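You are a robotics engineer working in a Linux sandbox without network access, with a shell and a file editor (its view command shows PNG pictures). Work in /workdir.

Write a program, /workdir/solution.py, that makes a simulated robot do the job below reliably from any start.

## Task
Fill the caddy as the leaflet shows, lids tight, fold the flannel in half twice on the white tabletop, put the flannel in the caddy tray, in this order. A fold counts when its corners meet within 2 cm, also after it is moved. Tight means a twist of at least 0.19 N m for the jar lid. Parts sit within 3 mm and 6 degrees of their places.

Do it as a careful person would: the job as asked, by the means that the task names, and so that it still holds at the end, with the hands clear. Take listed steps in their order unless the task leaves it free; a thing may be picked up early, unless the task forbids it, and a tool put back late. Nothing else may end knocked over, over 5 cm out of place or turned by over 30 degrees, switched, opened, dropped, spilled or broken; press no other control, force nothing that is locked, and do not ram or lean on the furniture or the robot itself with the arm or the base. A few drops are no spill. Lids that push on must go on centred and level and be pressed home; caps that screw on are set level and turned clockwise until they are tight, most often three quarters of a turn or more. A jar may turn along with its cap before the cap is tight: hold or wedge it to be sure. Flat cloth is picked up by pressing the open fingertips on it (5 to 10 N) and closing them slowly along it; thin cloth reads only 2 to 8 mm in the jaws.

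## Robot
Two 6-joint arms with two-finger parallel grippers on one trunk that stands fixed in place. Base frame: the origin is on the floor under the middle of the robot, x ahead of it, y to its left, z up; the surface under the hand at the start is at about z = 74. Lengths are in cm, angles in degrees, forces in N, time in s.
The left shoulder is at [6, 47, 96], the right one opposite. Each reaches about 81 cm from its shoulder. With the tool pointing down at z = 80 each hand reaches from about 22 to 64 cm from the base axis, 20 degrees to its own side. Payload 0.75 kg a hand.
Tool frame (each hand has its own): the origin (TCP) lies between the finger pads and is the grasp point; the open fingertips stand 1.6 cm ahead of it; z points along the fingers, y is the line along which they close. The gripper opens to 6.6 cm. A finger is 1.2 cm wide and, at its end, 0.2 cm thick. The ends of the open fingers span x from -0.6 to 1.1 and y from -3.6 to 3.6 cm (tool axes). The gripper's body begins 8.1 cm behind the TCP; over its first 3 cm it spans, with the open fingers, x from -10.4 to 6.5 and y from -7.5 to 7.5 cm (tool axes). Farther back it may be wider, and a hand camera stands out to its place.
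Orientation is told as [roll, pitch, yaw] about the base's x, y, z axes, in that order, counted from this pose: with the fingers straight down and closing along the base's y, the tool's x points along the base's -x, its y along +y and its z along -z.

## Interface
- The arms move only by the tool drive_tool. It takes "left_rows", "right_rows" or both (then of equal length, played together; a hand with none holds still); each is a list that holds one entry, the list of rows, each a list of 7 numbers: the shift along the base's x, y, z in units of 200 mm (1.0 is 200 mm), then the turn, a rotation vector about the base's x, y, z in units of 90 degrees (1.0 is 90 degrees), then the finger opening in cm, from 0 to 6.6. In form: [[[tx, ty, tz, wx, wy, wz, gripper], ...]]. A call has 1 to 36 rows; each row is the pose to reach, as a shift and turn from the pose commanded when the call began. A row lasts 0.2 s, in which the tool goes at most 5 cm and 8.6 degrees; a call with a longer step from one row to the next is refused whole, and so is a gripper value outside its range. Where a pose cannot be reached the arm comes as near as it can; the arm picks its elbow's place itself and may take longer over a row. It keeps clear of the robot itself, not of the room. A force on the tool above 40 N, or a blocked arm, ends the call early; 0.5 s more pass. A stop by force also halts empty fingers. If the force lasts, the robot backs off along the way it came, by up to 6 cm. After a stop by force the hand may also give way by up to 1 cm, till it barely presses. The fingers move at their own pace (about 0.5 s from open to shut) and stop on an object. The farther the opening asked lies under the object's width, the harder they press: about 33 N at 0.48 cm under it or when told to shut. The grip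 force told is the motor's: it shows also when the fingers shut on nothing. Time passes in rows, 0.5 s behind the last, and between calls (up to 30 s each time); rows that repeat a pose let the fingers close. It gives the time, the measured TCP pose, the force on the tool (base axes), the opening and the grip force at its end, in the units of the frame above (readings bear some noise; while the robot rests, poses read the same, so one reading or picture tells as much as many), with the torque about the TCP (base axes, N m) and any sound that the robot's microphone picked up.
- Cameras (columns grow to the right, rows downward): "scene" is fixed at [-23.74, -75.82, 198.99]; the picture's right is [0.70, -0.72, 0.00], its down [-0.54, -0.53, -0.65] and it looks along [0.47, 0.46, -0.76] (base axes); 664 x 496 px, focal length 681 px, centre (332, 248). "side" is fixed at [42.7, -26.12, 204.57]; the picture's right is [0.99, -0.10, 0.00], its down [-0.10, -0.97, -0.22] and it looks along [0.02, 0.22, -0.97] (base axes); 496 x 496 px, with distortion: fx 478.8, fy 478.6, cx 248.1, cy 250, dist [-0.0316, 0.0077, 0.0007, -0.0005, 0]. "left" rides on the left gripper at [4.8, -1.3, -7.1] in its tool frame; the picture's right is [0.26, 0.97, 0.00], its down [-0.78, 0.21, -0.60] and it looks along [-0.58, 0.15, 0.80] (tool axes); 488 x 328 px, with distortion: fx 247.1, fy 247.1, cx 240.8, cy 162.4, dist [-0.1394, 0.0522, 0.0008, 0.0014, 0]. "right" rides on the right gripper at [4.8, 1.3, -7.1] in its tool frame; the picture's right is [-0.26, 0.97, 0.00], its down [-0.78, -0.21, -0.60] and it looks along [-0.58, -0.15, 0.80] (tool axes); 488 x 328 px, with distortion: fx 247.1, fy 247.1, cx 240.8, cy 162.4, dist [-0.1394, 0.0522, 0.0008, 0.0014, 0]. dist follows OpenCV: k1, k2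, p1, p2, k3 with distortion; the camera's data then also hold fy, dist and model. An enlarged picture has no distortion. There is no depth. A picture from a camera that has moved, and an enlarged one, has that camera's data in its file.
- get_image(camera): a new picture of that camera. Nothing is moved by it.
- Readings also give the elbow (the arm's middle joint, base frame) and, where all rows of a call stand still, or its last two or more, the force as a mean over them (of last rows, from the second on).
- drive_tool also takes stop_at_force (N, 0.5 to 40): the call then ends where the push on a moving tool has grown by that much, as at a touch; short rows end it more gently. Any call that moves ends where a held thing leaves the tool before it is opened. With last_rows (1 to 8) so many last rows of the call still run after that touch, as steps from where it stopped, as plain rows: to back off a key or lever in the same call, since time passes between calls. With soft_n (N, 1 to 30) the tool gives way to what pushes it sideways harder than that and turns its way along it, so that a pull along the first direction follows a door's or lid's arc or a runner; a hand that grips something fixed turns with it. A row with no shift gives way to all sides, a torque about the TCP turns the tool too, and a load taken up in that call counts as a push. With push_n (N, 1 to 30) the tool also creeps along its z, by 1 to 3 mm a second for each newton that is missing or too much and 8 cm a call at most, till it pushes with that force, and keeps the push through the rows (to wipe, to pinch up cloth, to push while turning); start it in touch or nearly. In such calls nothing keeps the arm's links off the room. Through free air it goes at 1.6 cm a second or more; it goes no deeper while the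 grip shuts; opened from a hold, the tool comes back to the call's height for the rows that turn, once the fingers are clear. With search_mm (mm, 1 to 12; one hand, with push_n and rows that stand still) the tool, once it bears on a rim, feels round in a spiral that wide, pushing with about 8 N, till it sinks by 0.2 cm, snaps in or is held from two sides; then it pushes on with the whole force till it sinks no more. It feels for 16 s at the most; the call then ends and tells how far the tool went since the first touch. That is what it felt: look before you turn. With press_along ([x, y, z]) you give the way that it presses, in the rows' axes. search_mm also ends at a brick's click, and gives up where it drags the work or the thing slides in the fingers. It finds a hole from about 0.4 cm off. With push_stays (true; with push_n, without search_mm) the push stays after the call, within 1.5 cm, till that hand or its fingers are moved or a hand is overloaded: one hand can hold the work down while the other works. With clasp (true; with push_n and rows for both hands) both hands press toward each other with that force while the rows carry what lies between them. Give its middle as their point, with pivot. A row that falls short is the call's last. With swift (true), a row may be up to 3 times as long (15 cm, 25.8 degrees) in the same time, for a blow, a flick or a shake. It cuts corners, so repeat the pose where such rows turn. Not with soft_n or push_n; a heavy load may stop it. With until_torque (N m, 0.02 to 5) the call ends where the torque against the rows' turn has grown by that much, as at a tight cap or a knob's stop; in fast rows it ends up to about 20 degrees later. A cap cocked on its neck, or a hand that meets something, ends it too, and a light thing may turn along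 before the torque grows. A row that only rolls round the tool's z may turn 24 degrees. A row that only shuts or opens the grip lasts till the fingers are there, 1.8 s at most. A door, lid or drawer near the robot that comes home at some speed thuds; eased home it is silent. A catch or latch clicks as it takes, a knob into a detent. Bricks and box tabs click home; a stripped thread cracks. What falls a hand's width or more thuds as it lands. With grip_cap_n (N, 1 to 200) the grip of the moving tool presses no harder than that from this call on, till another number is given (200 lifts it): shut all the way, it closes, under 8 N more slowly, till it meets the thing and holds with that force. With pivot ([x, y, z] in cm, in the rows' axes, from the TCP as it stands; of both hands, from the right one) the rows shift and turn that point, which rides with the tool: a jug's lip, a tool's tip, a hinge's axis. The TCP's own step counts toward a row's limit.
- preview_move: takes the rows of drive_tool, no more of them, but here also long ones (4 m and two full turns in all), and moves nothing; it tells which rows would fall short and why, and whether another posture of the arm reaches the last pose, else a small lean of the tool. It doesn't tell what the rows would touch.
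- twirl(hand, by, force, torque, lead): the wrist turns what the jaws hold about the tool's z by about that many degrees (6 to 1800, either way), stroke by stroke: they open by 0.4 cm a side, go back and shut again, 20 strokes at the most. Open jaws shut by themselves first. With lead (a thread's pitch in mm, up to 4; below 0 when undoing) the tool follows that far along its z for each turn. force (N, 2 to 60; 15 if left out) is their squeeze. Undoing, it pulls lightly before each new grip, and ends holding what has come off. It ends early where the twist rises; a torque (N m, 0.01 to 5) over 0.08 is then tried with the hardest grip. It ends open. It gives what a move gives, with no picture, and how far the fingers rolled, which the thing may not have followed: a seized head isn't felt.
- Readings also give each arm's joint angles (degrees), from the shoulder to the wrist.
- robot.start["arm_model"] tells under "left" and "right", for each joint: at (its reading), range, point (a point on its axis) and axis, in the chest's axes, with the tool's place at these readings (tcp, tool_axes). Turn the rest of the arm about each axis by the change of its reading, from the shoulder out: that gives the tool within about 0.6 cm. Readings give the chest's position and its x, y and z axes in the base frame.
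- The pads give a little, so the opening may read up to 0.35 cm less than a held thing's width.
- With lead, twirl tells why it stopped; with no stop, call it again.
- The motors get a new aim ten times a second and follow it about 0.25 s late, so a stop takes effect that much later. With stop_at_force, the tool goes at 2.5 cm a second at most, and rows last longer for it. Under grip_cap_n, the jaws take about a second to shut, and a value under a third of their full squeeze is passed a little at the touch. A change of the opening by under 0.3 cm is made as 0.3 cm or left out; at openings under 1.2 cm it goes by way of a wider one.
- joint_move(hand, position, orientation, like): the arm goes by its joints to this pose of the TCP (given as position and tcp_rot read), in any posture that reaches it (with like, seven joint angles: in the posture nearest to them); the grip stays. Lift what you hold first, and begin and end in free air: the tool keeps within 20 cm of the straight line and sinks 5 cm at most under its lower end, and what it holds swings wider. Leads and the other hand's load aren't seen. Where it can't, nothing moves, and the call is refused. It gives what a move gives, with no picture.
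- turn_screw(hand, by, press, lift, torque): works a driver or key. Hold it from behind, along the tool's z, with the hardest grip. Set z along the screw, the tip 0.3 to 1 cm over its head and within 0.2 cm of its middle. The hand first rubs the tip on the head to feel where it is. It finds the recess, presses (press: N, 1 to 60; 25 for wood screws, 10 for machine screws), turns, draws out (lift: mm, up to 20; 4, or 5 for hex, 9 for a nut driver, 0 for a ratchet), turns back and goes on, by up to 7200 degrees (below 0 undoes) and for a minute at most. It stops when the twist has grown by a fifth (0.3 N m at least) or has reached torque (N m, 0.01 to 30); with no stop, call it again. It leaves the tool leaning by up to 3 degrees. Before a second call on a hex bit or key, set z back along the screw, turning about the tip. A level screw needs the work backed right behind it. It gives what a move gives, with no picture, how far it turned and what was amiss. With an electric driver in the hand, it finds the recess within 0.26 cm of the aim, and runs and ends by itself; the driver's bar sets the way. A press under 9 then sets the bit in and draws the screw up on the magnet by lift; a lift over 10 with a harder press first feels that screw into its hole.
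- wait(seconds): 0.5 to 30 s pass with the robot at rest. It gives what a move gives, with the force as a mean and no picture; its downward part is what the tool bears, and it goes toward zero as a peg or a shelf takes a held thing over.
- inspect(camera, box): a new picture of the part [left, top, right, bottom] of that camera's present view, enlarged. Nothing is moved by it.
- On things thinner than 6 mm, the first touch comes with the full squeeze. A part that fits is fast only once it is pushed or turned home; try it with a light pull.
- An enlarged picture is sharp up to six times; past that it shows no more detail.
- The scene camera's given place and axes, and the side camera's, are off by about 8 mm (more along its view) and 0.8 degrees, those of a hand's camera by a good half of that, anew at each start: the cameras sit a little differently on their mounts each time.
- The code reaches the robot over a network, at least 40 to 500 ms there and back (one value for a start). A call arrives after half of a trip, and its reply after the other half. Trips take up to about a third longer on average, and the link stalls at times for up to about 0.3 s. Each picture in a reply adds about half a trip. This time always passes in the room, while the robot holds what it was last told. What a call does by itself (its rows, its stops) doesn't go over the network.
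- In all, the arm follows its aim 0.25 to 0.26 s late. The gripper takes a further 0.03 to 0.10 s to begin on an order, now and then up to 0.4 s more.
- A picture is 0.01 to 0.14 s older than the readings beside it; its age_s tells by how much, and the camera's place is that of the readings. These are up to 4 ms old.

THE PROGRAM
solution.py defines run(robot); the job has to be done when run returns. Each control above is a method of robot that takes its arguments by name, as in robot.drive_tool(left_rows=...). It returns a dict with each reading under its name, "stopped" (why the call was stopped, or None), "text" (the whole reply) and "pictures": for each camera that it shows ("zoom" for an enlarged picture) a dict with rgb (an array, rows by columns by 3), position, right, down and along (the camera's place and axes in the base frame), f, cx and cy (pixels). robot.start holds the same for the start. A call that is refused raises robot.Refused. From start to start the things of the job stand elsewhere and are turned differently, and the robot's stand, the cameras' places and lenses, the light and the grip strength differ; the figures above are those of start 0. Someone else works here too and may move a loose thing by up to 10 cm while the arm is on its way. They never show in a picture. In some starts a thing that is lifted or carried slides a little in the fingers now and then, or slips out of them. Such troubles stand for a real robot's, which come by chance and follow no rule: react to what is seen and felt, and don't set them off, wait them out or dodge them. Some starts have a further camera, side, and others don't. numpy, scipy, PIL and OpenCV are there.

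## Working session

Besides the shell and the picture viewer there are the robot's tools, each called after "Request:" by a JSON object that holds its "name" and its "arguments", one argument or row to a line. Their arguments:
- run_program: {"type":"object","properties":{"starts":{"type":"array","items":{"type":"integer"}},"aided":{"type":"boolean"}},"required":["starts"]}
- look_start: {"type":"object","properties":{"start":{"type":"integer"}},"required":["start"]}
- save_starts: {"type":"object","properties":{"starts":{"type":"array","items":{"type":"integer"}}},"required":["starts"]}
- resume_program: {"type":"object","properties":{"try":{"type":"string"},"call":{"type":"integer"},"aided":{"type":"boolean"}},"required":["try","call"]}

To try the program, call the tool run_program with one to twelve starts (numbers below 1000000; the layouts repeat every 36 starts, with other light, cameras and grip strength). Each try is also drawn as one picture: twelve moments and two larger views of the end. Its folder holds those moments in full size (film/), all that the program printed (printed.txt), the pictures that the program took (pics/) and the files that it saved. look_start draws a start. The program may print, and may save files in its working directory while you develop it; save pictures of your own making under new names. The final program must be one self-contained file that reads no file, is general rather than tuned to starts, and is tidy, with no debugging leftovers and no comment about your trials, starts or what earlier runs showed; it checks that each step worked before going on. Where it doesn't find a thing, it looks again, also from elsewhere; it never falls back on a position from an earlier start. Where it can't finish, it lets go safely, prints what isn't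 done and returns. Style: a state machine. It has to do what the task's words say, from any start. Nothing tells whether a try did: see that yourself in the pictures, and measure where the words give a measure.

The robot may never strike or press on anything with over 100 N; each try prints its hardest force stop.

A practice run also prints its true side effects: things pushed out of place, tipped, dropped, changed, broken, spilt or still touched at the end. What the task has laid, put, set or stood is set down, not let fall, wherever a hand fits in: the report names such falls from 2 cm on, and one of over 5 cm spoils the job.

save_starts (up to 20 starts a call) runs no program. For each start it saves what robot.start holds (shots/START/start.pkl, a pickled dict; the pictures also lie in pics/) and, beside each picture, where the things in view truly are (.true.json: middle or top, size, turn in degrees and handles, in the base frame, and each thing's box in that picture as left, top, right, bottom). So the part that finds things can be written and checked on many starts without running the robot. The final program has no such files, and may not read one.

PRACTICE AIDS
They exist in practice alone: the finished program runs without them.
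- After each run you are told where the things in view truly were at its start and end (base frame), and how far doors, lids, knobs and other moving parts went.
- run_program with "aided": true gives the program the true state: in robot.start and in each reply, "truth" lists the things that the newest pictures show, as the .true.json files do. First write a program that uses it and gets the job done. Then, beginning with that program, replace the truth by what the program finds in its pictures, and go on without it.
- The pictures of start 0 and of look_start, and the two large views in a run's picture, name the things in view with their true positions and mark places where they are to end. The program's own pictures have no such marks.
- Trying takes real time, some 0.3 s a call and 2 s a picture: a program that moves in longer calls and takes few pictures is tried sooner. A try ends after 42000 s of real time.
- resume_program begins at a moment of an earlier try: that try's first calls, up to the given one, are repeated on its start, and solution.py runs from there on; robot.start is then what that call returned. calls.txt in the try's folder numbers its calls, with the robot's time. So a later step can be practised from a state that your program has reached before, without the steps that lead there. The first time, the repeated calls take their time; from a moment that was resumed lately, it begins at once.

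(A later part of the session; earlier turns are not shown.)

```bash
cd /workdir && cat src/75_folding.py
```

```text
# ---------------------------------------------------------------- folding the flannel

AHEAD = np.array([1.0, 0.0, 0.0])
ASIDE = np.array([0.0, 1.0, 0.0])
HALF_SHEET = SHEET / 2


def edge_rotation(inward, lean, camera_inside):
    """The fingers close along an edge of the flannel and lean toward its inside."""
    return hand_rotation(heading(-inward if camera_inside else inward), math.radians(lean), heading(inward))


class Folder(Toucher):
    """Makes the first fold by pinching up the middle line, and the second by turning one end over like a page."""

    LINES = np.arange(1.0, 24.0, 1.0)
    # The way of the strip's end while it is turned over. For the left hand, then for the right one: how far the
    # fingertips are from the far end, their height, the hand's lean to its own side, and how far it trails.
    LIFTED = (28.7, 6.5, 60, 50, 28.4, 5.6, 8, 38)
    DRAWN = (21.0, 10.8, 60, 35, 22.0, 10.0, 8, 15)
    RISING = (DRAWN, (17.0, 10.8, 60, 0, 17.0, 10.0, 18, 0), (12.5, 8.9, 59, -25, 12.2, 7.9, 23, 0))
    SINKING = (RISING[-1], (9.0, 7.3, 58, -42, 8.7, 6.3, 26, 0), (3.2, 2.6, 54, -80, 4.2, 2.2, 30, 0),
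               (2.2, 0.8, 50, -90, 3.2, 0.8, 30, 0))

    def sheet_place(self):
        """Where the open flannel is to lie for the first fold."""
        def demands(sheet):
            pinches = {arm: resting_at(edge_rotation(sheet.inward(side), 14, False), sheet.spot(side, 2.5))
                       for arm, side in zip(self.rig.arms, (LEFT, RIGHT))}
            tracks = self.sheet_tracks(sheet, {arm: carry(pose, TIP) for arm, pose in pinches.items()})
            sweep = sheet.middle - 5 * AHEAD + 16.7 * with_height(circle(24), 0.0)
            return ({arm: [pinches[arm], *tracks[arm][::-4], tracks[arm][0]] for arm in tracks},
                    np.vstack([sheet.border, sweep]))

        options = [Outline.placed(x, y, 0, SHEET, SHEET) for y in self.LINES for x in (42.0, 39.5)]
        return self.first_fit(options, demands, "fold the flannel")

    def spread(self, sheet, goal):
        """Draw the open flannel to its place by the near corners, stretching it flat."""
        x, y = 3.0 - sheet.depth / 2, sheet.sides[NEAR] / 2 - 2.5
        self.drag(sheet, goal, {self.rig.left: (x, y, -90, 10), self.rig.right: (x, -y, 90, 10)}, 2.0,
                  float(np.clip((SHEET - sheet.sides[NEAR]) / 2 + 0.3, 0.3, 1.3)))

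    def sheet_tracks(self, sheet, held):
        hang, apart = HALF_SHEET - 1.7, length(held[self.rig.left] - held[self.rig.right])
        knots = [(hang + 7, hang + 0.5, 10), (hang + 5.5, hang - 1.5, 8), (hang - 1, hang - 3, 3), (6, 5.5, 0),
                 (1.5, 0.3, 0), (0, 0.3, 0)]
        end = sheet.middle - 12 * AHEAD
        return {arm: lay_track(edge_rotation(-sign * ASIDE, 14, False),
                               at_height(end + sign * apart / 2 * ASIDE, held[arm][2] + 0.35), -AHEAD, knots,
                               (2, 6, 7, 7, 1))
                for arm, sign in zip(self.rig.arms, (1, -1))}

    def fold_sheet(self, sheet):
        """The first fold: each hand pinches up one end of the middle line. Returns where the strip should lie."""
        left, right = self.rig.arms
        sides = {left: LEFT, right: RIGHT}
        self.come_over({arm: resting_at(edge_rotation(sheet.inward(side), 14, False), sheet.spot(side, 2.5) + 13 * UP)
                        for arm, side in sides.items()}, 4.0)
        spots = {arm: self.look_down(arm, sheet, (side, NEAR, FAR)).spot(side, 2.5) for arm, side in sides.items()}
        outward = {arm: unit(spots[arm] - spots[self.rig.other(arm)]) for arm in spots}
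        rotations = {arm: edge_rotation(-outward[arm], 14, False) for arm in spots}
        hold, held = self.land({arm: (rotations[arm], spots[arm] + 0.1 * UP) for arm in spots}, 4.0, 7.0,
                               {arm: 0.3 * outward[arm] for arm in spots})
        self.shut(hold)
        dbg('PINCH1', left.width, right.width)  #dbg
        self.check_layers(2, left, right)
        self.rig.move_all({arm: resting_at(rotations[arm], held[arm] + (HALF_SHEET + 1.8) * UP) for arm in held}, 1.5)
        self.check_layers(2, left, right)
        self.lay(self.sheet_tracks(sheet, held), -AHEAD)
        return Outline.placed(sheet.middle[0] - 6.3, sheet.middle[1], 0, HALF_SHEET, SHEET)

    @staticmethod
    def check_layers(layers, *arms):
        if not all(0.045 * layers < arm.width < 0.1 * layers + 0.25 for arm in arms):
            raise Trouble("the fingers do not hold the flannel as meant")

    @staticmethod
    def entry(strip):
        """The right hand's heading, and its fingertip's way in under the raised end and along to the open corners."""
        corner, along, across = strip.corners[1], strip.inward(RIGHT), strip.inward(NEAR)
        return unit(along - 0.1 * across), np.array([corner + a * along + c * across
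                                                      for a, c in ((-1, 7.2), (2, 6.8), (3, 8), (3, 11.7))])

    def page_poses(self, strip, knot):
        """Both hands with the strip's near end in their fingers, at a knot of its way to the far end."""
        left, right = self.rig.arms
        corner, back = at_height(strip.corners[3], TABLE_Z), strip.inward(LEFT)
        across = np.cross(UP, back)
        return {left: fingertips_at(edge_rotation(across, knot[2], True) @ rot_z(math.radians(knot[3])),
                                    corner + knot[0] * back + knot[1] * UP - 12.7 * across),
                right: fingertips_at(turn(across * math.radians(knot[7])) @ edge_rotation(-across, knot[6], False),
                                     corner + knot[4] * back + knot[5] * UP - 2.1 * across)}

    def page_demands(self, strip):
        turning = [self.page_poses(strip, knot) for knot in (*self.RISING, *self.SINKING)]
        turning.append({arm: shifted(pose, 4 * AHEAD + 1.5 * ASIDE) for arm, pose in turning[-1].items()})
        return {arm: [both[arm] for both in turning] for arm in self.rig.arms}

    def drawn_back(self, strip):
        """The places to which the strip may be drawn back, so that both hands reach its far end."""
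        return [Outline(strip.corners + (strip.spot(LEFT, 0.0)[0] - x) * strip.inward(LEFT)) for x in (51, 49.5, 48, 46.5)]

    def strip_place(self):
        """Where the strip is to lie, lengthwise and with its fold on the left, for the second fold."""
        def demands(strip):
            way, points = self.entry(strip)
            poses = self.page_demands(self.drawn_back(strip)[-1])
            poses[self.rig.right] += [spatula_at(way, point, Arm.OPEN, 54) for point in points[::3]]
            return poses, strip.border

        options = [Outline.placed(48.8, y, -90, HALF_SHEET, SHEET) for y in self.LINES - 1]
        return self.first_fit(options, demands, "fold the flannel again")

    def turn_strip(self, strip, goal):
        self.drag(strip, goal, {self.rig.left: (0, 8, 0, 28), self.rig.right: (0, -11, 90, 18)}, 1.5, 0.35)

    def take_end(self, strip):
        """Take both layers of the strip's near end by their faces; returns the strip as last seen.

        The left hand gets under the first fold and raises it, so that the right one can get under the open corners.
        """
        rig, (left, right) = self.rig, self.rig.arms
        along, across = strip.inward(RIGHT), strip.inward(NEAR)
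        self.come_over({left: spatula_at(across, strip.corners[1] + 4 * along + 14 * UP, 5.0, 24),
                        right: spatula_at(along, strip.corners[2] + 4 * across + 14 * UP, 5.0, 24)}, 5.0)
        strip = self.look_down(left, strip, (RIGHT, NEAR, FAR))
        spy_fold(self, 'begin')  #dbg
        along, across = strip.inward(RIGHT), strip.inward(NEAR)
        spot = strip.corners[1] + 2.2 * along
        self.slip_under(left, across, np.array([spot - 1.5 * across, spot + 2.6 * across]), 5.0, 58)
        spy_fold(self, 'grip', left)  #dbg
        self.check_layers(2, left)
        rig.move(left, spatula_at(across, spot + along + 3.5 * across + 5.5 * UP, 0.0, 52), pace=1.0)
        spy_fold(self, 'ramp', left)  #dbg
        self.slip_under(right, *self.entry(strip), Arm.OPEN, 54)
        spy_fold(self, 'clamp', right)  #dbg
        self.check_layers(2, left, right)
        return strip

    def turn_page(self, strip, knots, counts):
        left, right = self.rig.arms
        poses = [self.page_poses(strip, knot) for knot in between(knots, counts)[1:]]
        self.rig.follow({arm: [arm.joints_for(both[arm]) for both in poses] for arm in (left, right)})
        self.check_layers(2, left, right)

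    def fold_strip(self, strip):
        """The second fold. Returns where the packet should lie."""
        rig, right = self.rig, self.rig.right
        strip = self.take_end(strip)
        rig.move_all(self.page_poses(strip, self.LIFTED), 1.0)
        strip = self.first_fit(self.drawn_back(strip), lambda option: (self.page_demands(option), []),
                               "turn the flannel's end over", ((42, -1.0), (30, -1.0), (12, -3.0)))
        rig.move_all(self.page_poses(strip, self.DRAWN), 1.0)
        spy_fold(self, 'back')  #dbg
        self.turn_page(strip, self.RISING, (6, 5))
        strip = self.look_down(right, strip, (LEFT, FAR), 9.0)
        spy_fold(self, 'seen', strip)  #dbg
        rig.move_all(self.page_poses(strip, self.SINKING[0]), 0.8)
        self.turn_page(strip, self.SINKING, (4, 8, 4))
        spy_fold(self, 'laid')  #dbg
        self.let_page_go(-strip.inward(LEFT))
        spy_fold(self, 'end')  #dbg
        return Outline.placed(*strip.spot(LEFT, HALF_SHEET / 2)[:2], math.degrees(heading(-strip.inward(LEFT))),
                              HALF_SHEET, HALF_SHEET)

    def let_page_go(self, along):
        """The left hand draws its finger out sideways; then the right one opens and tips its corners over."""
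        rig, (left, right) = self.rig, self.rig.arms
        aside, begin = np.cross(UP, along), left.pose
        upper, widths = begin[:3, 1] * np.sign(begin[2, 1]), [1.0, 1.5] + [2.0] * 7
        rig.play({left: left.commands([left.joints_for(shifted(begin, width / 2 * upper + 0.7 * max(k - 2, 0) * aside))
                                       for k, width in enumerate(widths)])}, {left: widths})
        begin, widths = right.pose, [1, 2, 3, 4, 5, 6, 6, 6, 6]
        rig.play({right: right.commands([right.joints_for(shifted(begin, 0.1 * k * UP + 0.5 * (k + 1) * along))
                                         for k in range(9)])}, {right: widths})
        rig.move_all({arm: shifted(arm.pose, 7 * UP + sign * 2 * aside - along)
                      for arm, sign in ((left, 1), (right, -1))}, 1.5)
```

```bash
cd /workdir && cat src/77_stowing.py src/90_job.py; cat dev/rs.py dev/exp75.py dev/exp36.py
```

```text
# ---------------------------------------------------------------- putting the flannel into the tray

class Stower(Folder):
    """Slips one finger under the packet's fold, and carries it hanging into the tray."""

    DEPTH = 5.0

    def scoop_way(self, packet):
        return packet.inward(NEAR), np.array([packet.spot(NEAR, depth) for depth in (-1.3, self.DEPTH)])

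    def packet_place(self, packet):
        """Where the packet is to lie for the right hand to get under it; it is left where it is if that will do."""
        def demands(option):
            way, points = self.scoop_way(option)
            return {self.rig.right: [spatula_at(way, point, 5.0, 58) for point in points]}, option.border

        options = [Outline.placed(x, y, yaw, HALF_SHEET, HALF_SHEET)
                   for y in self.LINES + 2 for x, yaw in ((47, 5), (49, 15), (48, 25))]
        return self.first_fit([packet] + options, demands, "take up the flannel")

    def slide_packet(self, packet, goal):
        self.drag(packet, goal, {self.rig.left: (-1, 0, -45, 12)}, Arm.OPEN)

    def take_up(self, packet):
        """Take the packet by its fold and lift it till it hangs; returns how far it hangs below the fingertips."""
        arm, way = self.rig.right, packet.inward(NEAR)
        self.come_over({arm: spatula_at(way, packet.spot(NEAR, 1.0) + 14 * UP, 5.0, 24)}, 5.0)
        packet = self.look_down(arm, packet, (NEAR, LEFT))
        way, points = self.scoop_way(packet)
        self.slip_under(arm, way, points, 5.0, 58)
        spy_stow(self, 'scoop', packet)  #dbg
        self.check_layers(4, arm)
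        hang = packet.depth - self.DEPTH + 0.7
        tip, rotation = arm.tip, hand_rotation(heading(way) + math.pi / 2, math.radians(10), heading(way))
        options = [fingertips_at(rotation, at_height(tip, TABLE_Z + hang + 7) - 7 * way - aside * ASIDE)
                   for aside in range(3, 24, 3)]
        high = self.first_fit(options, lambda pose: ({arm: [pose]}, []), "lift the flannel")
        self.rig.move(arm, shifted(arm.pose, 3 * UP - 1.5 * way), high, pace=1.5)
        spy_stow(self, 'hang', hang)  #dbg
        self.check_layers(4, arm)
        return hang

    def tray_track(self, hang):
        """The way along which the packet is drawn into the tray, and the hand's poses."""
        arm, caddy = self.rig.right, self.eyes.caddy
        tray = carry(caddy, [*TRAY_MIDDLE, CADDY_FLOOR + 0.2])

        def track(option):
            way, quarter, lean, outward = option
            rotation = (turn(np.cross(toward(arm.bearing(tray)), UP) * math.radians(outward))
                        @ hand_rotation(heading(way) + quarter * math.pi / 2))
            knots = [(hang + 5, hang + 2.5, lean), (hang + 3, hang, lean), (hang - 2, hang - 3.5, lean), (3, 4, 10),
                     (1, 0.8, 10), (0, 0.8, 10)]
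            return lay_track(rotation, tray + (hang - 7.6) * way, way, knots, (3, 6, 6, 4, 1))

        def effort(option):
            roll = abs(arm.joints_for(track(option)[-1])[5] - arm.q[5])
            return option[2] / 10 + option[3] / 6 + roll / 3 + 2 * abs(option[0] @ caddy[:3, 1]) + 2.5 * option[1]

        options = itertools.product((caddy[:3, 0], -caddy[:3, 0], -caddy[:3, 1]), (1, -1), (10, 22), (0, 8, 16, 24))
        option = self.first_fit(sorted(options, key=effort), lambda option: (
            {arm: track(option)[::-3] + [track(option)[0], shifted(track(option)[-1], 2.1 * option[0] + 0.6 * UP)]}, []),
            "lay the flannel into the tray", self.MARGINS[1:])
        dbg('TRAY', option[0] @ caddy[:3, :2], option[1:])  #dbg
        return option[0], track(option)

    def look_past_cloth(self):
        view = self.eyes.look("right")
        view.clear[cv2.dilate((view.material("purple") > 0.5).astype(np.uint8), np.ones((9, 9), np.uint8)) > 0] = 0
        return view

    def stow(self, packet):
        """Carry the packet into the tray, wherever the caddy now stands. Returns where it should lie."""
        arm = self.rig.right
        hang = self.take_up(packet)
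        for _ in range(3):
            way, track = self.tray_track(hang)
            above = shifted(track[len(track) // 2], (Scout.TRAVEL_Z + hang - track[len(track) // 2][2, 3]) * UP)
            self.scout.travel(arm, above, above[2, 3], pace=2.5)
            self.check_layers(4, arm)
            fit = self.scout.caddy_view(self.look_past_cloth(), 4.0)
            if fit:
                self.eyes.caddy = table_pose(*table_values(fit.pose))
                way, track = self.tray_track(hang)
                self.rig.move(arm, shifted(track[0], (above[2, 3] - track[0][2, 3]) * UP), pace=2.5)
                self.lay({arm: track}, way)
                spy_stow(self, 'tray', way)  #dbg
                x, y, _ = carry(self.eyes.caddy, [*TRAY_MIDDLE, 0.0])
                return Outline.placed(x, y, math.degrees(heading(-way)), HALF_SHEET, HALF_SHEET)
            self.scout.find_caddy(self.look_past_cloth)
        raise Trouble("the caddy is not where it was")

    def tuck_in(self, packet):
        """Slide a packet that lies partly on the tray's rim to the tray's middle. Returns where it should lie."""
        caddy = self.eyes.caddy
        yaw = heading(packet.forward)
        yaw -= wrap(4 * (yaw - heading(caddy[:3, 0]))) / 4
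        goal = Outline.placed(*carry(caddy, [*TRAY_MIDDLE, 0.0])[:2], math.degrees(yaw), HALF_SHEET, HALF_SHEET)
        lead = 3.0 * unit(carry(inverse(packet.pose), goal.middle))
        self.drag(packet, goal, {self.rig.right: (*lead[:2], math.degrees(heading(lead)) % 180 - 90, 0)}, Arm.OPEN)
        return goal
# ---------------------------------------------------------------- the job

class Job:
    """The state machine: each state does one step, checks it and returns the next state."""

    TRIES = 4

    def __init__(self, robot):
        self.robot = robot
        self.rig = Rig(robot)
        self.eyes = Eyes(self.rig)
        self.bench = Bench(self.eyes)
        self.scout = Scout(self.rig, self.eyes, self.bench)
        self.fitter = Fitter(self.rig, self.eyes, self.bench, self.scout)
        self.folder = Stower(self.rig, self.eyes, self.bench, self.scout)
        self.flannel = Outline.placed(47.0, 7.0, 0.0, SHEET, SHEET)
        self.folds = 0
        self.drags = 0
        self.calibrated = False
        self.to_do = list(PARTS)
        self.troubles = 0

    def run(self):
        state = self.choose
        while state:
            try:
                state = state()
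            except (Trouble, self.robot.Refused) as trouble:
                print(f"{state.__name__}: {trouble}")
                report_trouble(self, state, trouble)  #dbg
                self.troubles += 1
                state = self.recover if self.troubles < self.TRIES else self.give_up

    def choose(self):
        if not self.calibrated:
            return self.calibrate
        if not self.to_do:
            return self.view_flannel
        part = self.to_do[0]
        if part in self.bench.seated:
            return self.secure
        if part not in self.bench.loose:
            return self.survey
        in_reach = self.fitter.plan(self.rig.right, part, self.bench.loose[part]).score > 0.7
        return self.seat if in_reach else self.hand_over

    def calibrate(self):
        self.scout.calibrate()
        self.calibrated, self.troubles = True, 0
        return self.choose

    def survey(self):
        self.scout.survey([part for part in self.to_do if part not in self.bench.loose])
        return self.choose

    def hand_over(self):
        """The left hand stands the next part where the right one can take it."""
        arm, part = self.rig.left, self.to_do[0]
        self.scout.locate(arm, part)
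        spot, plan = self.fitter.staging(part)
        self.fitter.pick(arm, part, plan)
        self.fitter.set_down(arm, part, spot, plan)
        return self.seat

    def seat(self):
        arm, part = self.rig.right, self.to_do[0]
        self.scout.locate(arm, part)
        plan = self.fitter.plan(arm, part, self.bench.loose[part])
        if plan.score < -0.3:
            raise Trouble(f"the right hand cannot take the {part.name} to its seat")
        self.fitter.pick(arm, part, plan)
        self.fitter.insert(arm, part, plan)
        return self.secure

    def secure(self):
        """Tighten the part if it is a lid or cap, and see that it sits right."""
        part = self.to_do[0]
        if part is LID:
            self.fitter.tighten_lid()
        elif part is CAP:
            self.fitter.press_cap()
        else:
            self.scout.travel(self.rig.right, shifted(self.fitter.on_top, 2.5 * UP), self.fitter.on_top[2, 3] + 2.0)
        if not self.fitter.is_seated(part):
            raise Trouble(f"the {part.name} does not sit right")
        tell(self.robot, self.eyes, NAME[part])  #dbg
        self.to_do.pop(0)
        self.troubles = 0
        return self.choose

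    def view_flannel(self):
        """See how the flannel lies; that tells what is to be done with it next."""
        expected = self.flannel
        level = TABLE_Z + 0.1 + 0.15 * expected.folds + CADDY_FLOOR * self.in_tray(expected.middle)
        self.flannel = self.folder.find(expected, level)
        if self.flannel.folds < expected.folds:
            raise Trouble("the flannel does not lie as it was laid")
        if self.flannel.folds > self.folds:
            self.troubles = self.drags = 0
        self.folds = self.flannel.folds
        if self.folds == 2 and self.in_tray(self.flannel.middle):
            return self.finish if self.in_tray(self.flannel.corners) else self.tuck_in
        return (self.fold_once, self.fold_twice, self.stow)[self.folds]

    def in_tray(self, points):
        return bool(np.abs(carry(inverse(self.eyes.caddy), points)[..., :2] - TRAY_MIDDLE).max() < TRAY_HALF + 0.3)

    def in_place(self, goal, drag):
        """Whether the flannel lies at the goal; if not, it is dragged there and has to be viewed again."""
        if goal is self.flannel or self.drags and self.flannel.lies_as(goal, 1.5 * self.drags, 4.0 * self.drags):
            return True
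        if self.drags == self.TRIES:
            raise Trouble("the flannel does not follow the fingers")
        self.drags += 1
        drag(self.flannel, goal)
        self.flannel = goal
        return False

    def fold_once(self):
        if self.in_place(self.folder.sheet_place(), self.folder.spread):
            self.flannel = self.folder.fold_sheet(self.flannel)
        return self.view_flannel

    def fold_twice(self):
        if self.in_place(self.folder.strip_place(), self.folder.turn_strip):
            self.flannel = self.folder.fold_strip(self.flannel)
        return self.view_flannel

    def stow(self):
        if self.in_place(self.folder.packet_place(self.flannel), self.folder.slide_packet):
            self.flannel = self.folder.stow(self.flannel)
        return self.view_flannel

    def tuck_in(self):
        self.drags += 1
        if self.drags > self.TRIES:
            raise Trouble("the flannel does not follow the fingers")
        self.flannel = self.folder.tuck_in(self.flannel)
        return self.view_flannel

    def recover(self):
        """Empty the hands and lift them; what was being handled has to be looked for anew."""
        self.fitter.put_back() if self.to_do else self.folder.put_down()
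        self.lift_hands()
        if self.to_do:
            self.bench.loose.pop(self.to_do[0], None)
        return self.choose

    def lift_hands(self):
        for arm in self.rig.arms:
            if arm.place[2] < Scout.TRAVEL_Z:
                self.rig.set_grip(arm, min(arm.width + 1.0, Arm.OPEN))
                self.rig.move(arm, shifted(arm.pose, (Scout.TRAVEL_Z - arm.place[2]) * UP), pace=1.5)

    def give_up(self):
        for step in (self.fitter.put_back, self.lift_hands):
            try:
                step()
            except (Trouble, self.robot.Refused) as trouble:
                print(f"while letting go: {trouble}")
        print("not done: " + ", ".join(part.name for part in self.to_do))

    def finish(self):
        self.lift_hands()
        print("done")


def run(robot):
    Job(robot).run()
def resumed_cloth(raw):
    """finds the run and call that this resume starts from, and restores the job from its log"""
    import glob,re
    want=np.array(raw.start['right_position']+raw.start['left_position']); best=(9,)
    for run in open('/workdir/cache/sources').read().split():
        for d in glob.glob('/workdir/runs/%s'%run):
            f=open(d+'/log.pkl','rb'); last=None
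            try:
                while True:
                    k,name,_,e=_pk.load(f); last=e if 'right_position' in e else last
                    best=min(best,(length(np.array(last['right_position']+last['left_position'])-want)+abs(last['t']-raw.start['t'])/300,-k,d.split('/')[-1]))
            except EOFError: pass
    _,n,run=best; n=-n; robot,job=resumed_job(raw,run); job.to_do=[]; job.bench.seated=list(PARTS); job.eyes.look('scene'); c=robot.truth['caddy']
    if length(job.eyes.caddy[:2,3]-c['centre'][:2])>1.5: job.eyes.caddy=table_pose(*c['centre'][:2],c['yaw'])
    for l in open('/workdir/runs/%s/debug.txt'%run):
        if l.startswith('SEEN'):
            w=l.replace('[',' ').replace(']',' ').split()
            if int(w[1])<=n+1: job.folds=int(w[2]); job.flannel=Outline.placed(*map(float,w[3:6]),SHEET/(1+(job.folds>0)),SHEET/(1+(job.folds>1))); job.drags=int(job.folds==1 and abs(float(w[5]))>45)
    dbg('FROM',run,n,best[0]); return robot,job
def main(raw):
    robot,job=resumed_cloth(raw); job.TRIES=2; job.run()
def main(robot):
    robot=Logged(robot); job=Job(robot); cached_calibration(robot,job.rig,job.eyes,job.scout); job.calibrated=True; job.run()
    job.scout.park(job.rig.right); job.eyes.look('scene'); tell(robot,job.eyes,*NAME.values())
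```

```bash
cd /workdir && cat src/00_head.py src/10_geometry.py src/15_kinematics.py src/20_arm.py src/70_outline.py
```

```text
"""Fill the care caddy, fold the flannel twice and lay it in the caddy's tray."""

import itertools
import math
from collections import namedtuple

import cv2
import numpy as np
from scipy.optimize import least_squares
from scipy.spatial.transform import Rotation

TABLE_Z = 74.0


class Trouble(Exception):
    """A step did not work."""
# ---------------------------------------------------------------- geometry

UP = np.array([0.0, 0.0, 1.0])
HAND_DOWN = np.diag([-1.0, 1.0, -1.0])


def frame(rotation=None, origin=(0.0, 0.0, 0.0)):
    pose = np.eye(4)
    pose[:3, 3] = origin
    if rotation is not None:
        pose[:3, :3] = rotation
    return pose


def turn(vector):
    """Rotation matrix of a rotation vector in radians."""
    return cv2.Rodrigues(np.asarray(vector, float))[0]


def turn_of(rotation):
    return Rotation.from_matrix(rotation).as_rotvec()


def rot_x(angle):
    c, s = math.cos(angle), math.sin(angle)
    return np.array([[1, 0, 0], [0, c, -s], [0, s, c]])


def rot_y(angle):
    c, s = math.cos(angle), math.sin(angle)
    return np.array([[c, 0, s], [0, 1, 0], [-s, 0, c]])


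def rot_z(angle):
    c, s = math.cos(angle), math.sin(angle)
    return np.array([[c, -s, 0], [s, c, 0], [0, 0, 1]])


def nudge(step):
    """Pose made of a shift (cm) and a rotation vector (degrees)."""
    return frame(turn(np.radians(step[3:6])), step[:3])


def shifted(pose, by):
    return frame(pose[:3, :3], pose[:3, 3] + by)


def inverse(pose):
    return frame(pose[:3, :3].T, -pose[:3, :3].T @ pose[:3, 3])


def carry(pose, points):
    return np.asarray(points, float) @ pose[:3, :3].T + pose[:3, 3]


def length(vector):
    return np.linalg.norm(vector, axis=-1)


def unit(vector):
    return vector / np.maximum(length(vector), 1e-9)[..., None]


def heading(vector):
    return math.atan2(vector[1], vector[0])


def toward(angle):
    return np.array([math.cos(angle), math.sin(angle), 0.0])


def at_height(point, z):
    return np.array([point[0], point[1], z], float)


def wrap(angle):
    return (angle + math.pi) % (2 * math.pi) - math.pi


def angle_between(a, b):
    return math.degrees(math.acos(np.clip(np.dot(unit(a), unit(b)), -1, 1)))


def swing(a, b):
    """Rotation vector of the shortest turn from direction a to direction b."""
    return unit(np.cross(a, b)) * math.radians(angle_between(a, b))


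def hand_rotation(yaw, lean=0.0, lean_heading=None):
    """Fingers down, turned by yaw, then tipped by lean toward lean_heading."""
    way = toward(yaw if lean_heading is None else lean_heading)
    return turn(np.cross(way, UP) * lean) @ rot_z(yaw) @ HAND_DOWN
class Kinematics:
    """A six-joint arm: waist, shoulder, elbow and a roll-pitch-roll wrist."""

    FLANGE = np.array([[0.0, 0.0, 1.0], [0.0, 1.0, 0.0], [-1.0, 0.0, 0.0]])

    def __init__(self, model, chest):
        points = np.array(model["point"])
        self.shoulder = points[1] + chest
        upper = points[3] - points[1]
        self.upper = length(upper)
        self.bend = math.atan2(length(upper[:2]), upper[2]) - math.radians(model["at"][1])
        self.fore = length(points[5] - points[3])
        self.hand = length(np.array(model["tcp"]) - points[5])
        limits = np.radians(np.delete(model["range"], 2, axis=0))
        self.low, self.high = limits[:, 0], limits[:, 1]

    def chain(self, q):
        """The tool's pose, the joints' axes and a point on each axis."""
        waist = rot_z(q[0])
        elbow = self.shoulder + waist @ rot_y(q[1] + self.bend)[:, 2] * self.upper
        forearm = waist @ rot_y(q[1] + q[2] - math.pi / 2)
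        wrist = elbow + forearm[:, 0] * self.fore
        hand = forearm @ rot_x(q[3]) @ rot_y(q[4])
        pose = frame(hand @ rot_x(q[5]) @ self.FLANGE, wrist + hand[:, 0] * self.hand)
        axes = np.array([UP, waist[:, 1], waist[:, 1], forearm[:, 0], hand[:, 1], hand[:, 0]])
        return pose, axes, np.array([self.shoulder, self.shoulder, elbow, wrist, wrist, wrist])

    def forward(self, q):
        return self.chain(q)[0]

    def backward(self, pose):
        """Elbow-up joint angles; a pose out of reach gives a stretched arm."""
        wrist = pose[:3, 3] - pose[:3, 2] * self.hand - self.shoulder
        span = min(length(wrist), self.upper + self.fore - 1e-6)
        rise = math.atan2(length(wrist[:2]), wrist[2])
        a, b = self.upper, self.fore
        at_shoulder = math.acos(np.clip((a * a + span * span - b * b) / (2 * a * span), -1, 1))
        at_elbow = math.acos(np.clip((span * span - a * a - b * b) / (2 * a * b), -1, 1))
        q = [heading(wrist), rise - at_shoulder - self.bend, at_elbow + self.bend]
        w = (rot_z(q[0]) @ rot_y(q[1] + q[2] - math.pi / 2)).T @ pose[:3, :3] @ self.FLANGE.T
        return np.array(q + [math.atan2(w[1, 0], -w[2, 0]), math.acos(np.clip(w[0, 0], -1, 1)),
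                             math.atan2(w[0, 1], w[0, 2])])

    def torques(self, q, force, point=None):
        """Joint torques (N m) from a force (N) at a point of the hand."""
        pose, axes, pivots = self.chain(q)
        point = pose[:3, 3] if point is None else point
        return (axes * np.cross((point - pivots) / 100, force)).sum(1)
TIP = np.array([0.0, 0.0, 1.6])


class Arm:
    """One arm: where it truly is, and which commands take it to a pose.

    The joints read off by constant angles (zero) and the camera sits a little
    off its given place (mount); both are found by calibration. Each joint also
    rests beside its command, by its sag under gravity and by its friction.
    """

    OPEN = 6.6
    SAG = np.radians([0.0, 0.14, 0.11, 0.42, 0.40, 0.0])
    FRICTION = np.radians([0.14, 0.19, 0.10, 0.15, 0.18, 0.16])
    GIVE = np.radians([0.14, 0.14, 0.11, 0.42, 0.40, 0.40])
    LOAD_FRICTION = np.radians([0.0, 0.08, 0.08, 0.0, 0.0, 0.0])

    def __init__(self, side, start):
        self.side = side
        self.kin = Kinematics(start["arm_model"][side], np.array(start["chest position"]))
        self.read(start)
        self.zero = np.zeros(6)
        self.given_mount = inverse(self.kin.forward(self.q)) @ given_pose(start["pictures"][side])
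        self.mount = self.given_mount
        self.lag = self.slack(self.q)[0]
        self.grip = self.OPEN

    def read(self, reply):
        side = self.side
        turned = Rotation.from_euler("xyz", reply[side + "_tcp_rot"], degrees=True).as_matrix()
        self.q = self.kin.backward(frame(turned @ HAND_DOWN, reply[side + "_position"]))
        self.width = reply[side + "_grip_width"]
        self.force = np.array(reply.get(side + "_mean force") or reply[side + "_contact_force"])
        self.moment = np.array(reply[side + "_moment"])

    @property
    def pose(self):
        return self.pose_at(self.q)

    @property
    def place(self):
        return self.pose[:3, 3]

    @property
    def tip(self):
        """The point between the fingertips."""
        return carry(self.pose, TIP)

    @property
    def lowest(self):
        """The height of the fingertips' lowest corner."""
        corners = [TIP + (x, side * (self.width / 2 + 0.1), 0) for x in (-0.6, 0.6) for side in (-1, 1)]
        return carry(self.pose, corners)[:, 2].min()

    def pose_at(self, q):
        return self.kin.forward(q + self.zero)

    def joints_for(self, pose):
        return self.kin.backward(pose) - self.zero

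    def reaches(self, pose, elbow=32.0, twist=80.0):
        """Whether the pose is in reach, clear of joint limits and of a stretched elbow."""
        q = self.joints_for(pose)
        margin = np.radians([5, 3, 3, 175 - twist, 4, 6])
        return bool(np.all(q > self.kin.low + margin) and np.all(q < self.kin.high - margin)
                    and math.radians(elbow) < q[2] < math.radians(152) and q[4] > 0.25)

    def drawn_in(self, pose):
        """The pose, moved toward the shoulder as far as it takes to come within reach."""
        way = -toward(self.bearing(pose[:3, 3]))
        options = [shifted(pose, step * way) for step in np.arange(0.0, 10.0, 0.5)]
        return next((option for option in options if self.joints_for(option)[2] > math.radians(24)), pose)

    def bearing(self, point):
        return heading(point - self.kin.shoulder)

    def slack(self, q):
        """Middle and half width of the band in which a command moves no joint."""
        pose, axes, pivots = self.kin.chain(q)
        weights = ((7.8, (pivots[1] + pivots[2]) / 2, 2), (7.8, (pivots[2] + pivots[3]) / 2, 3),
                   (8.8, pivots[4] + 9.0 * pose[:3, 2] - 1.5 * pose[:3, 0], 6))
        load = np.zeros(6)
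        for weight, point, joints in weights:
            load[:joints] += (axes * np.cross((point - pivots) / 100, -weight * UP)).sum(1)[:joints]
        return -self.SAG * load, self.FRICTION + self.LOAD_FRICTION * np.abs(load)

    def line(self, goal, pace, start=None, least=2):
        """Joint angles, one set a row, along a straight line with a soft start and end."""
        q0 = self.q if start is None else start
        q1, begin = self.joints_for(goal), self.pose_at(q0)
        shift = goal[:3, 3] - begin[:3, 3]
        tip = swing(begin[:3, 2], goal[:3, 2])
        turning = math.degrees(length(tip) + abs(q1[5] - q0[5]) / 2)
        count = max(least, math.ceil(1.3 * max(length(shift) / pace, turning / min(7.0, 3 * pace))))
        steps = np.minimum(np.minimum(np.arange(1, count + 1), np.arange(count, 0, -1)),
                           max(1.0, count / 4))
        path = []
        for part in np.cumsum(steps) / steps.sum():
            pose = frame(turn(tip * part) @ begin[:3, :3], begin[:3, 3] + shift * part)
            path.append(np.append(self.joints_for(pose)[:5], q0[5] + (q1[5] - q0[5]) * part))
        return path

    def route(self, goals, pace):
        path = []
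        for goal in goals:
            path += self.line(goal, pace, path[-1] if path else None)
        return path

    def commands(self, path):
        """Joint commands that make the joints follow the path despite sag and friction."""
        middle, half = self.slack(self.q)
        side = np.clip((self.lag - middle) / half, -1, 1)
        result, before = [], self.q
        for q in path:
            side = np.clip(side + (q - before) / math.radians(0.04), -1, 1)
            middle, half = self.slack(q)
            result.append(q + middle + half * side)
            before = q
        return result

    def pressing(self, command, force):
        """The command, moved on so far that the fingertips bear down with that force."""
        return command + self.GIVE * self.kin.torques(command, -force * UP, carry(self.kin.forward(command), TIP))

    def relax(self, gain):
        """In free air the lag lies within the slack: draw the estimate toward it."""
        middle, half = self.slack(self.q)
        self.lag += gain * (np.clip(self.lag, middle - half, middle + half) - self.lag)


class Rig:
    """Both arms, and the calls that move them."""

    def __init__(self, robot):
        self.robot = robot
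        self.left = Arm("left", robot.start)
        self.right = Arm("right", robot.start)
        self.arms = (self.left, self.right)

    def other(self, arm):
        return self.right if arm is self.left else self.left

    def call(self, name, **arguments):
        aims = [arm.q + arm.lag for arm in self.arms]
        reply = getattr(self.robot, name)(**arguments)
        for arm, aim in zip(self.arms, aims):
            arm.read(reply)
            arm.lag = aim - arm.q
        return reply

    def play(self, commands, grips=None, **options):
        """Send joint commands ({arm: one a row}); returns why the arms stopped early, or None."""
        arms = list(commands)
        count = max(len(commands[arm]) for arm in arms)
        tracks = {}
        for arm in arms:
            grip = np.atleast_1d((grips or {}).get(arm, arm.grip))
            tracks[arm] = np.array([np.append(commands[arm][min(k, len(commands[arm]) - 1)],
                                              grip[min(k, len(grip) - 1)]) for k in range(count)])
        tracks = self.subdivide(tracks)
        while len(tracks[arms[0]]):
            rows = {arm: self.rows(arm, tracks[arm][:36]) for arm in arms}
            count = min(len(some) for some in rows.values())
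            reply = self.call("drive_tool", **{arm.side + "_rows": [rows[arm][:count]] for arm in arms},
                              **options)
            for arm in arms:
                arm.grip = float(tracks[arm][count - 1, 6])
                arm.lag = tracks[arm][count - 1, :6] - arm.q
                tracks[arm] = tracks[arm][count:]
            if reply["stopped"]:
                for arm in arms:
                    arm.lag = np.zeros(6)
                return reply["stopped"]
            if "out of reach" in reply["text"]:
                for arm in arms:
                    arm.lag = arm.slack(arm.q)[0]
                return "a hand is out of reach"
        return None

    @staticmethod
    def subdivide(tracks):
        """Put in rows wherever a step would be longer than the robot takes."""
        last = {arm: np.append(arm.q + arm.lag, tracks[arm][0, 6]) for arm in tracks}
        result = {arm: [] for arm in tracks}
        for rows in zip(*tracks.values()):
            need = 1
            for arm, row in zip(tracks, rows):
                step = inverse(arm.kin.forward(last[arm])) @ arm.kin.forward(row)
                need = max(need, math.ceil(length(step[:3, 3]) / 4.6),
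                           math.ceil(math.degrees(length(turn_of(step[:3, :3]))) / 8.0))
            for arm, row in zip(tracks, rows):
                result[arm] += list(np.linspace(last[arm], row, need + 1)[1:])
                last[arm] = row
        return {arm: np.array(rows) for arm, rows in result.items()}

    @staticmethod
    def rows(arm, track):
        """The track's first rows, as far as they stay within a half turn."""
        base, rows = arm.kin.forward(arm.q + arm.lag), []
        for row in track:
            pose = arm.kin.forward(row)
            turned = np.degrees(turn_of(pose[:3, :3] @ base[:3, :3].T))
            if length(turned) > 170:
                break
            rows.append([float(v) for v in (*(pose[:3, 3] - base[:3, 3]) / 20, *turned / 90,
                                            np.clip(row[6], 0, Arm.OPEN))])
        return rows

    def follow(self, paths, grips=None, touching=False, **options):
        """Run joint paths ({arm: path}); a stop is a trouble."""
        stop = self.play({arm: arm.commands(path) for arm, path in paths.items()}, grips, **options)
        if stop:
            raise Trouble(stop)
        if not touching:
            for arm in paths:
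                arm.relax(0.6)

    def move(self, arm, *goals, pace=3.5, grip=None, touching=False):
        self.follow({arm: arm.route(goals, pace)}, None if grip is None else {arm: grip}, touching)

    def move_all(self, goals, pace=3.5, grip=None):
        """Move the hands at once, each to its goal ({arm: pose})."""
        self.follow({arm: arm.line(goal, pace) for arm, goal in goals.items()},
                    None if grip is None else dict.fromkeys(goals, grip))

    def settle(self, arm, goal, tip=0.0, within=0.05, tries=6):
        """Correct the hand until the point that far ahead of the TCP is on its goal."""
        for attempt in range(tries + 1):
            miss = carry(goal, tip * UP) - carry(arm.pose, tip * UP)
            if (length(miss[:2]) < within and abs(miss[2]) < 3 * within) or attempt == tries:
                return length(miss[:2])
            self.follow({arm: arm.line(goal, 1.0, least=3)})

    def press(self, arm, goal, force, pace=0.6):
        """Move to the goal and bear down there; returns how far the hand stays above it."""
        commands = arm.commands(arm.line(goal, pace, least=3))
        forces = np.linspace(0, force, 2 + math.ceil(force / 4))[1:]
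        stop = self.play({arm: commands + [arm.pressing(commands[-1], f) for f in forces]})
        if stop:
            raise Trouble(stop)
        return arm.place[2] - goal[2, 3]

    def set_grip(self, arm, width, rows=2, **options):
        widths = np.linspace(arm.grip, width, rows + 1)[1:] if rows > 2 else width
        return self.play({arm: [arm.q + arm.lag] * rows}, {arm: widths}, **options)
# ---------------------------------------------------------------- the flannel's outline

SHEET = 29.7
NEAR, RIGHT, FAR, LEFT = range(4)


class Outline:
    """The flannel seen from above: its near left, near right, far right and far left corner.

    Once it is folded, the side that counts as near is the one with the last fold.
    """

    def __init__(self, corners):
        self.corners = corners
        self.middle = at_height(corners.mean(0), TABLE_Z)
        self.forward = unit(corners[2] + corners[3] - corners[0] - corners[1])
        self.pose = frame(rot_z(heading(self.forward)), self.middle)
        self.sides = length(corners - np.roll(corners, -1, axis=0))
        self.depth, self.width = self.sides[[RIGHT, LEFT]].mean(), self.sides[[NEAR, FAR]].mean()

    @staticmethod
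    def placed(x, y, yaw, depth, width):
        corners = [(a * depth / 2, b * width / 2, 0.2) for a, b in ((-1, 1), (-1, -1), (1, -1), (1, 1))]
        return Outline(carry(table_pose(x, y, yaw), corners))

    @property
    def folds(self):
        return int(self.depth < 0.72 * SHEET) + int(self.width < 0.72 * SHEET)

    @property
    def border(self):
        return np.linspace(self.corners, np.roll(self.corners, -1, axis=0), 12).reshape(-1, 3)

    def inward(self, side):
        return np.cross(UP, unit(self.corners[(side + 1) % 4] - self.corners[side]))

    def spot(self, side, inset):
        """The point that far inward of a side's middle."""
        middle = (self.corners[side] + self.corners[(side + 1) % 4]) / 2
        return at_height(middle, TABLE_Z) + inset * self.inward(side)

    def lies_as(self, other, shift=1.5, turning=4.0):
        return length(self.middle - other.middle) < shift and angle_between(self.forward, other.forward) < turning


def cloth_border(view, z):
    """Points on the flannel's border, as far as the picture shows it, taken to lie at height z."""
    mask = ((view.material("purple") > 0.5) & (view.clear > 0)).astype(np.uint8)
    mask = cv2.morphologyEx(mask, cv2.MORPH_OPEN, np.ones((3, 3), np.uint8))
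    contours = cv2.findContours(mask, cv2.RETR_EXTERNAL, cv2.CHAIN_APPROX_NONE)[0]
    contours = [c[:, 0].astype(float) for c in contours if cv2.contourArea(c) > 0.002 * mask.size]
    if not contours:
        return np.zeros((0, 3))
    uv = np.vstack(contours)
    normals = np.vstack([unit(np.roll(c, -4, axis=0) - np.roll(c, 4, axis=0))[:, ::-1] * [-1, 1] for c in contours])
    offsets = np.arange(-5.0, 5.1, 0.5)
    line = uv[:, None] + offsets[:, None] * normals[:, None]
    tint = sample(view.image[..., 2] - view.image[..., 1], line)
    inside, outside = tint[:, :3].mean(1), tint[:, -3:].mean(1)
    share = np.clip((tint - outside[:, None]) / np.maximum(inside - outside, 1e-3)[:, None], 0, 1)
    uv = uv + (0.5 * share.sum(1) - 5.25)[:, None] * normals
    good = (sample(view.clear, line).min(1) > 0.99) & (inside - outside > 0.05)
    points = view.on_level(uv[good], z)
    return points[(length(points - view.eye) < 2.6 * (view.eye[2] - z)) & (points[:, 0] < 74.0)]


def box_around(points, forward):
    """The smallest rectangle around the points: near left, near right, far right and far left corner."""
    box = cv2.boxPoints(cv2.minAreaRect(points[:, :2].astype(np.float32))).astype(float)
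    box = np.column_stack([box, np.full(4, points[0, 2])])
    turns = [wrap(heading(corner - box.mean(0)) - heading(forward)) for corner in box]
    box = box[np.argsort(turns)]
    return min((np.roll(box, k, axis=0) for k in range(4)), key=lambda c: -unit(c[2] + c[3] - c[0] - c[1]) @ forward)


def fit_sides(corners, points, reaches=(2.0, 0.8, 0.4)):
    """Move each side of a quadrilateral onto the points near it.

    Returns the new corners and, for each side, the share of its length that is seen in place.
    """
    for reach in reaches:
        lines, seen = [], []
        for a, b in zip(corners, np.roll(corners, -1, axis=0)):
            out = np.cross(unit(b - a), UP)
            part, off = (points - a) @ (b - a) / length(b - a) ** 2, (points - a) @ out
            near = (np.abs(part - 0.5) < 0.47) & (np.abs(off) < reach)
            terms, ends = np.column_stack([1 - part, part])[near], np.zeros(2)
            for _ in range(4):
                weighted = terms.T / (1 + ((off[near] - terms @ ends) / (reach / 3)) ** 2)
                ends = np.linalg.solve(weighted @ terms + [[0.21, -0.2], [-0.2, 0.21]], weighted @ off[near])
            lines.append(np.cross([*(a + ends[0] * out)[:2], 1.0], [*(b + ends[1] * out)[:2], 1.0]))
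            seen.append(len(set((part[near] * 16).astype(int))) / 16)
        meets = np.cross(np.roll(lines, 1, axis=0), lines)
        corners = np.column_stack([meets[:, :2] / meets[:, 2:], corners[:, 2]])
    return corners, np.array(seen)
```

```bash
cd /workdir && cat dev/show.py dev/l.sh dev/mk2.sh dev/sub.py dev/tc1.py; ls dev | tr '\n' ' '; cat cache/sources
```

```text
_shown=[0]
def show(name,view,part,pose):
    im=(np.clip(view.image,0,1.1)**.8/1.08*255).astype(np.uint8)[:,:,::-1].copy()
    e=part.edges(view,pose) if part else caddy_edges(view,pose); uv=view.project(carry(pose,e.points)); c=sample(view.clear,uv)
    for p,k in zip(uv,c):
        if k>.5: cv2.circle(im,tuple(int(round(x)) for x in p),1,(0,0,255) if part is not SIEVE else (0,255,0),-1)
    _shown[0]+=1; n='%03d_%s_%s'%(_shown[0],name,part.name if part else ''); cv2.imwrite(n+'.jpg',im)
    d=dict(vars(view)); d['maps']={}; d['image']=d['image'].astype(np.float16); d.pop('features'); d['clear']=d['clear'].astype(np.uint8); _pk.dump((d,pose),open(n+'.pk','wb'))
NAME={JAR:'soaking jar',SIEVE:'ring sieve',LID:'jar lid',BOTTLE:'silver wash bottle',CAP:'bottle cap',LOUPE:'eye loupe',BRUSH:'ring brush'}
def tell(robot,eyes,*names):
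    T=robot.truth
    if 'caddy' not in T: return
    c=T['caddy']; M=inverse(table_pose(*c['centre'][:2],c['yaw']))
    for n in names:
        t=T.get(n)
        if t: dbg('TRUE',n,carry(M,t['centre']),t['centre'],t.get('tilt'),t.get('foot_top_z'))
def spin(robot):
    T=robot.truth
    return ((T['soaking jar']['yaw']-T['jar lid']['yaw'])%360,T['jar lid']['yaw']) if 'jar lid' in T and 'soaking jar' in T else ''
def report_trouble(job,state,trouble):
    dbg(''); dbg('TROUBLE',job.robot.n,state.__name__,trouble,[(a.place,a.width) for a in job.rig.arms])
    if job.eyes.caddy is not None:
        for c in ('left','right','scene'): show('trouble',job.eyes.look(c),None,job.eyes.caddy)
    if job.to_do and job.to_do[0] in NAME: tell(job.robot,job.eyes,NAME[job.to_do[0]])
def jpg(name,view): cv2.imwrite(name+'.jpg',(np.clip(view.image,0,1.1)**.8/1.08*255).astype(np.uint8)[:,:,::-1])
def spy_outline(me,o,seen,points):
    robot=me.rig.robot; T=getattr(robot,'truth',{}).get('flannel'); s=''
    if T:
        C=np.array(T['own_corners']); D=length(C[:,None]-C); s='true '+('gaps %s'%np.sort(D[np.triu_indices(4,1)])[:2].round(1) if o.folds==1 else 'spread %.2f x %s y %s'%(D.max(),*((C-C.mean(0))@o.pose[:3,:2])[np.argsort(-C[:,2])].round(1).T) if o.folds==2 else '')
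    dbg('SEEN',robot.n,o.folds,table_values(o.pose).round(1),o.sides.round(1),seen.round(1),s)
def zoom(me,name,cam='scene',at=None,r=14):
    robot=me.rig.robot
    if cam=='scene' and 'side' in robot.start['pictures']:
        p=robot.start['pictures']['side']; d=at-np.array(p['position']); z=d@p['along']; u,v,k=p['cx']+p['f']*(d@p['right'])/z,p['cy']+p['f']*(d@p['down'])/z,p['f']*r/z
        cv2.imwrite(name+'.jpg',robot.inspect(camera='side',box=[int(u-k*4/3),int(v-k),int(u+k*4/3),int(v+k)])['pictures']['zoom']['rgb'][:,:,::-1])
    else: jpg(name,me.eyes.look(cam,at,r) if cam=='scene' else me.eyes.look(cam))
def spy_fold(me,label,what=None):
    robot=me.rig.robot; L,R=me.rig.arms
    if 'flannel' not in getattr(robot,'truth',{}): return
    if isinstance(what,Arm): zoom(me,label,what.side)
    elif label in('back','laid','end','hang','tray'): zoom(me,label,at=R.tip*[1,1,0]+[{'back':10}.get(label,-5),6*(label!='tray'),75],r=17)
    C=np.array(robot.truth['flannel']['own_corners']); f=lambda v:' '.join('%.1f'%x for x in v)
    if label=='begin':
        i=np.argsort(C[:,0]); me._o=[*sorted(i[:2],key=lambda k:-C[k,2]),*sorted(i[2:],key=lambda k:-C[k,2])]; me._T=C[me._o]; _dbg.write('\nF2'); return
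    C=C[me._o]; Q,E=C[:2].mean(0),C[2:].mean(0)
    if label in('grip','ramp'): s='%.2f Q %s'%(L.width,f((Q-me._T[:2].mean(0))[:2]))
    elif label=='clamp': s='%.2f Q-tip %s d %s'%(R.width,f(Q-R.tip),f(C[0]-C[1]))
    elif label=='back': s='E %s'%f(E[:2])
    elif label=='seen': s='err %s yaw %.0f'%(f((what.corners[3]-E)[:2]),math.degrees(heading(-what.inward(LEFT)))); me._E=E
    elif label=='laid': s='Q-tip %s Emoved %s'%(f(Q-R.tip),f((E-me._E)[:2]))
    else: s='SPREAD %.2f Q-E %s Emoved %s'%(length(C[:,None]-C).max(),f(Q-E),f((E-me._E)[:2]))
    _dbg.write(' | %s %s'%(label,s)+'\n'*(label=='end')); _dbg.flush()
def spy_stow(me,label,what):
    robot=me.rig.robot; R=me.rig.right
    if 'flannel' not in getattr(robot,'truth',{}): return
    zoom(me,label,'right') if label=='scoop' else zoom(me,label,at=R.tip*[1,1,0]+[0,0,78],r=18)
    C=np.array(robot.truth['flannel']['own_corners']); f=lambda v:' '.join('%.1f'%x for x in v)
    if label=='scoop': me._u=np.argsort(-C[:,2])
    C=C[me._u]
    if label=='scoop': s='%.2f pushed %s'%(R.width,f((C-what.spot(FAR,0))@what.inward(NEAR)))
    elif label=='hang': s='%.1f true %s'%(what,f(R.tip[2]-C[:,2]))
    else: c=robot.truth['caddy']; P=table_pose(*c['centre'][:2],c['yaw']); D=C-carry(P,[*TRAY_MIDDLE,0]); s='SPREAD %.2f along %s side %s z %.1f'%(length(C[:,None]-C).max(),f(-D@what),f(D@np.cross(UP,what)),C[:,2].max()-74)
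    _dbg.write(' | %s %s'%(label,s)+'\n'*(label=='tray')); _dbg.flush()
#!/bin/bash
# last n runs' cloth logs
cd /workdir; for d in $(ls -d runs/[0-9]* | tail -${1:-1}); do echo "== ${d#runs/} $(tail -1 $d/printed.txt)"; sed -n '/^SEEN\|^FROM/,$p' $d/debug.txt | grep -vE '^(FROM|DOWN|caddy_view|TRUE|PINCH1|$)' | sed 's/SCOOP [a-z]* [-0-9.]* [-0-9.]*//g; s/DOWN.*//; s/  */ /g; s/\[ /[/g; s/\[(array.*//' | tr '\n' '~' | sed 's/~ |/ |/g; s/~~*/\n/g' | grep -vE "${X:-^NONE}" | cut -c1-${W:-330}; done
#!/bin/bash
cd /workdir; rm -f cache/count; cat src/*.py dev/harness.py dev/calib0.py dev/show.py "$@" > solution.py; python3 -m py_compile solution.py && echo ok
def sub(f,a,b,n=1):
    f='/workdir/'+(f if '/' in f else 'src/'+f); s=open(f).read(); assert s.count(a)>=1,(f,a); open(f,'w').write(s.replace(a,b) if n==0 else s.replace(a,b,n))
import sys; sys.path.insert(0,'/workdir/dev')
from mock import *
S=module(); m=Mock(S); L,R=m.rig.arms
def C(arm,pose):
    q=arm.joints_for(pose); tip=S.carry(pose,S.TIP); tip[2]=74; J=np.array([arm.kin.torques(q,e,tip) for e in np.eye(3)])
    return 100*J@np.diag(arm.GIVE)@J.T,np.degrees(q).round()
for arm,pts,heads in((L,[(36,9,74),(36,14,74),(40,12,74)],(-120,-105,-90,-75,-60)),(R,[(35,3,74)],(0,15))):
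  for p in pts:
    for h in heads:
      for lean,w in((58,5),):
        c,q=C(arm,S.spatula_at(S.toward(np.radians(h)),np.array(p,float),w,lean))
        r=lambda a:c[2]@S.toward(np.radians(h+a))/c[2,2]
        print(arm.side,p,h,q,'Czz %.3f'%c[2,2],'ratio by slide angle -60..60',np.round([r(a) for a in(-60,-45,-30,0,30,45,60)],2))
calib0.py calls.py cl0.py cl1.py cl10.py cl11.py cl12.py cl13.py cl14.py cl15.py cl16.py cl17.py cl18.py cl19.py cl2.py cl3.py cl4.py cl5.py cl6.py cl7.py cl8.py cl9.py common.py cs.sh dr.sh dry.py exp1.py exp10.py exp11.py exp12.py exp13.py exp14.py exp15.py exp16.py exp17.py exp18.py exp19.py exp2.py exp20.py exp21.py exp22.py exp23.py exp24.py exp25.py exp26.py exp27.py exp28.py exp29.py exp3.py exp30.py exp31.py exp32.py exp33.py exp34.py exp35.py exp36.py exp37.py exp38.py exp39.py exp4.py exp40.py exp41.py exp42.py exp43.py exp44.py exp45.py exp46.py exp47.py exp48.py exp49.py exp5.py exp50.py exp51.py exp52.py exp53.py exp54.py exp55.py exp56.py exp57.py exp58.py exp59.py exp6.py exp60.py exp61.py exp62.py exp63.py exp64.py exp65.py exp66.py exp67.py exp68.py exp69.py exp7.py exp70.py exp71.py exp72.py exp73.py exp74.py exp75.py exp8.py exp9.py exp_base.py f2.py f2.sh f3.py f4.py f5.py grid.sh harness.py kin0.py l.sh lay.py lib.py mk.sh mk2.sh mock.py mont.py pm.sh pnp0.py rect.py roll.py row.sh rs.py show.py sub.py sum.sh t1.py t10.py t2.py t3.py t4.py t5.py t6.py t7.py t8.py t9.py tail.py tc1.py tf.py tf2.py tl1.py tl2.py tp.py tq.py tq10.py tq11.py tq12.py tq13.py tq14.py tq15.py tq16.py tq17.py tq18.py tq2.py tq3.py tq4.py tq5.py tq6.py tq7.py tq8.py tq9.py tr2.py tr3.py trace.py ts.py 102_*
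```

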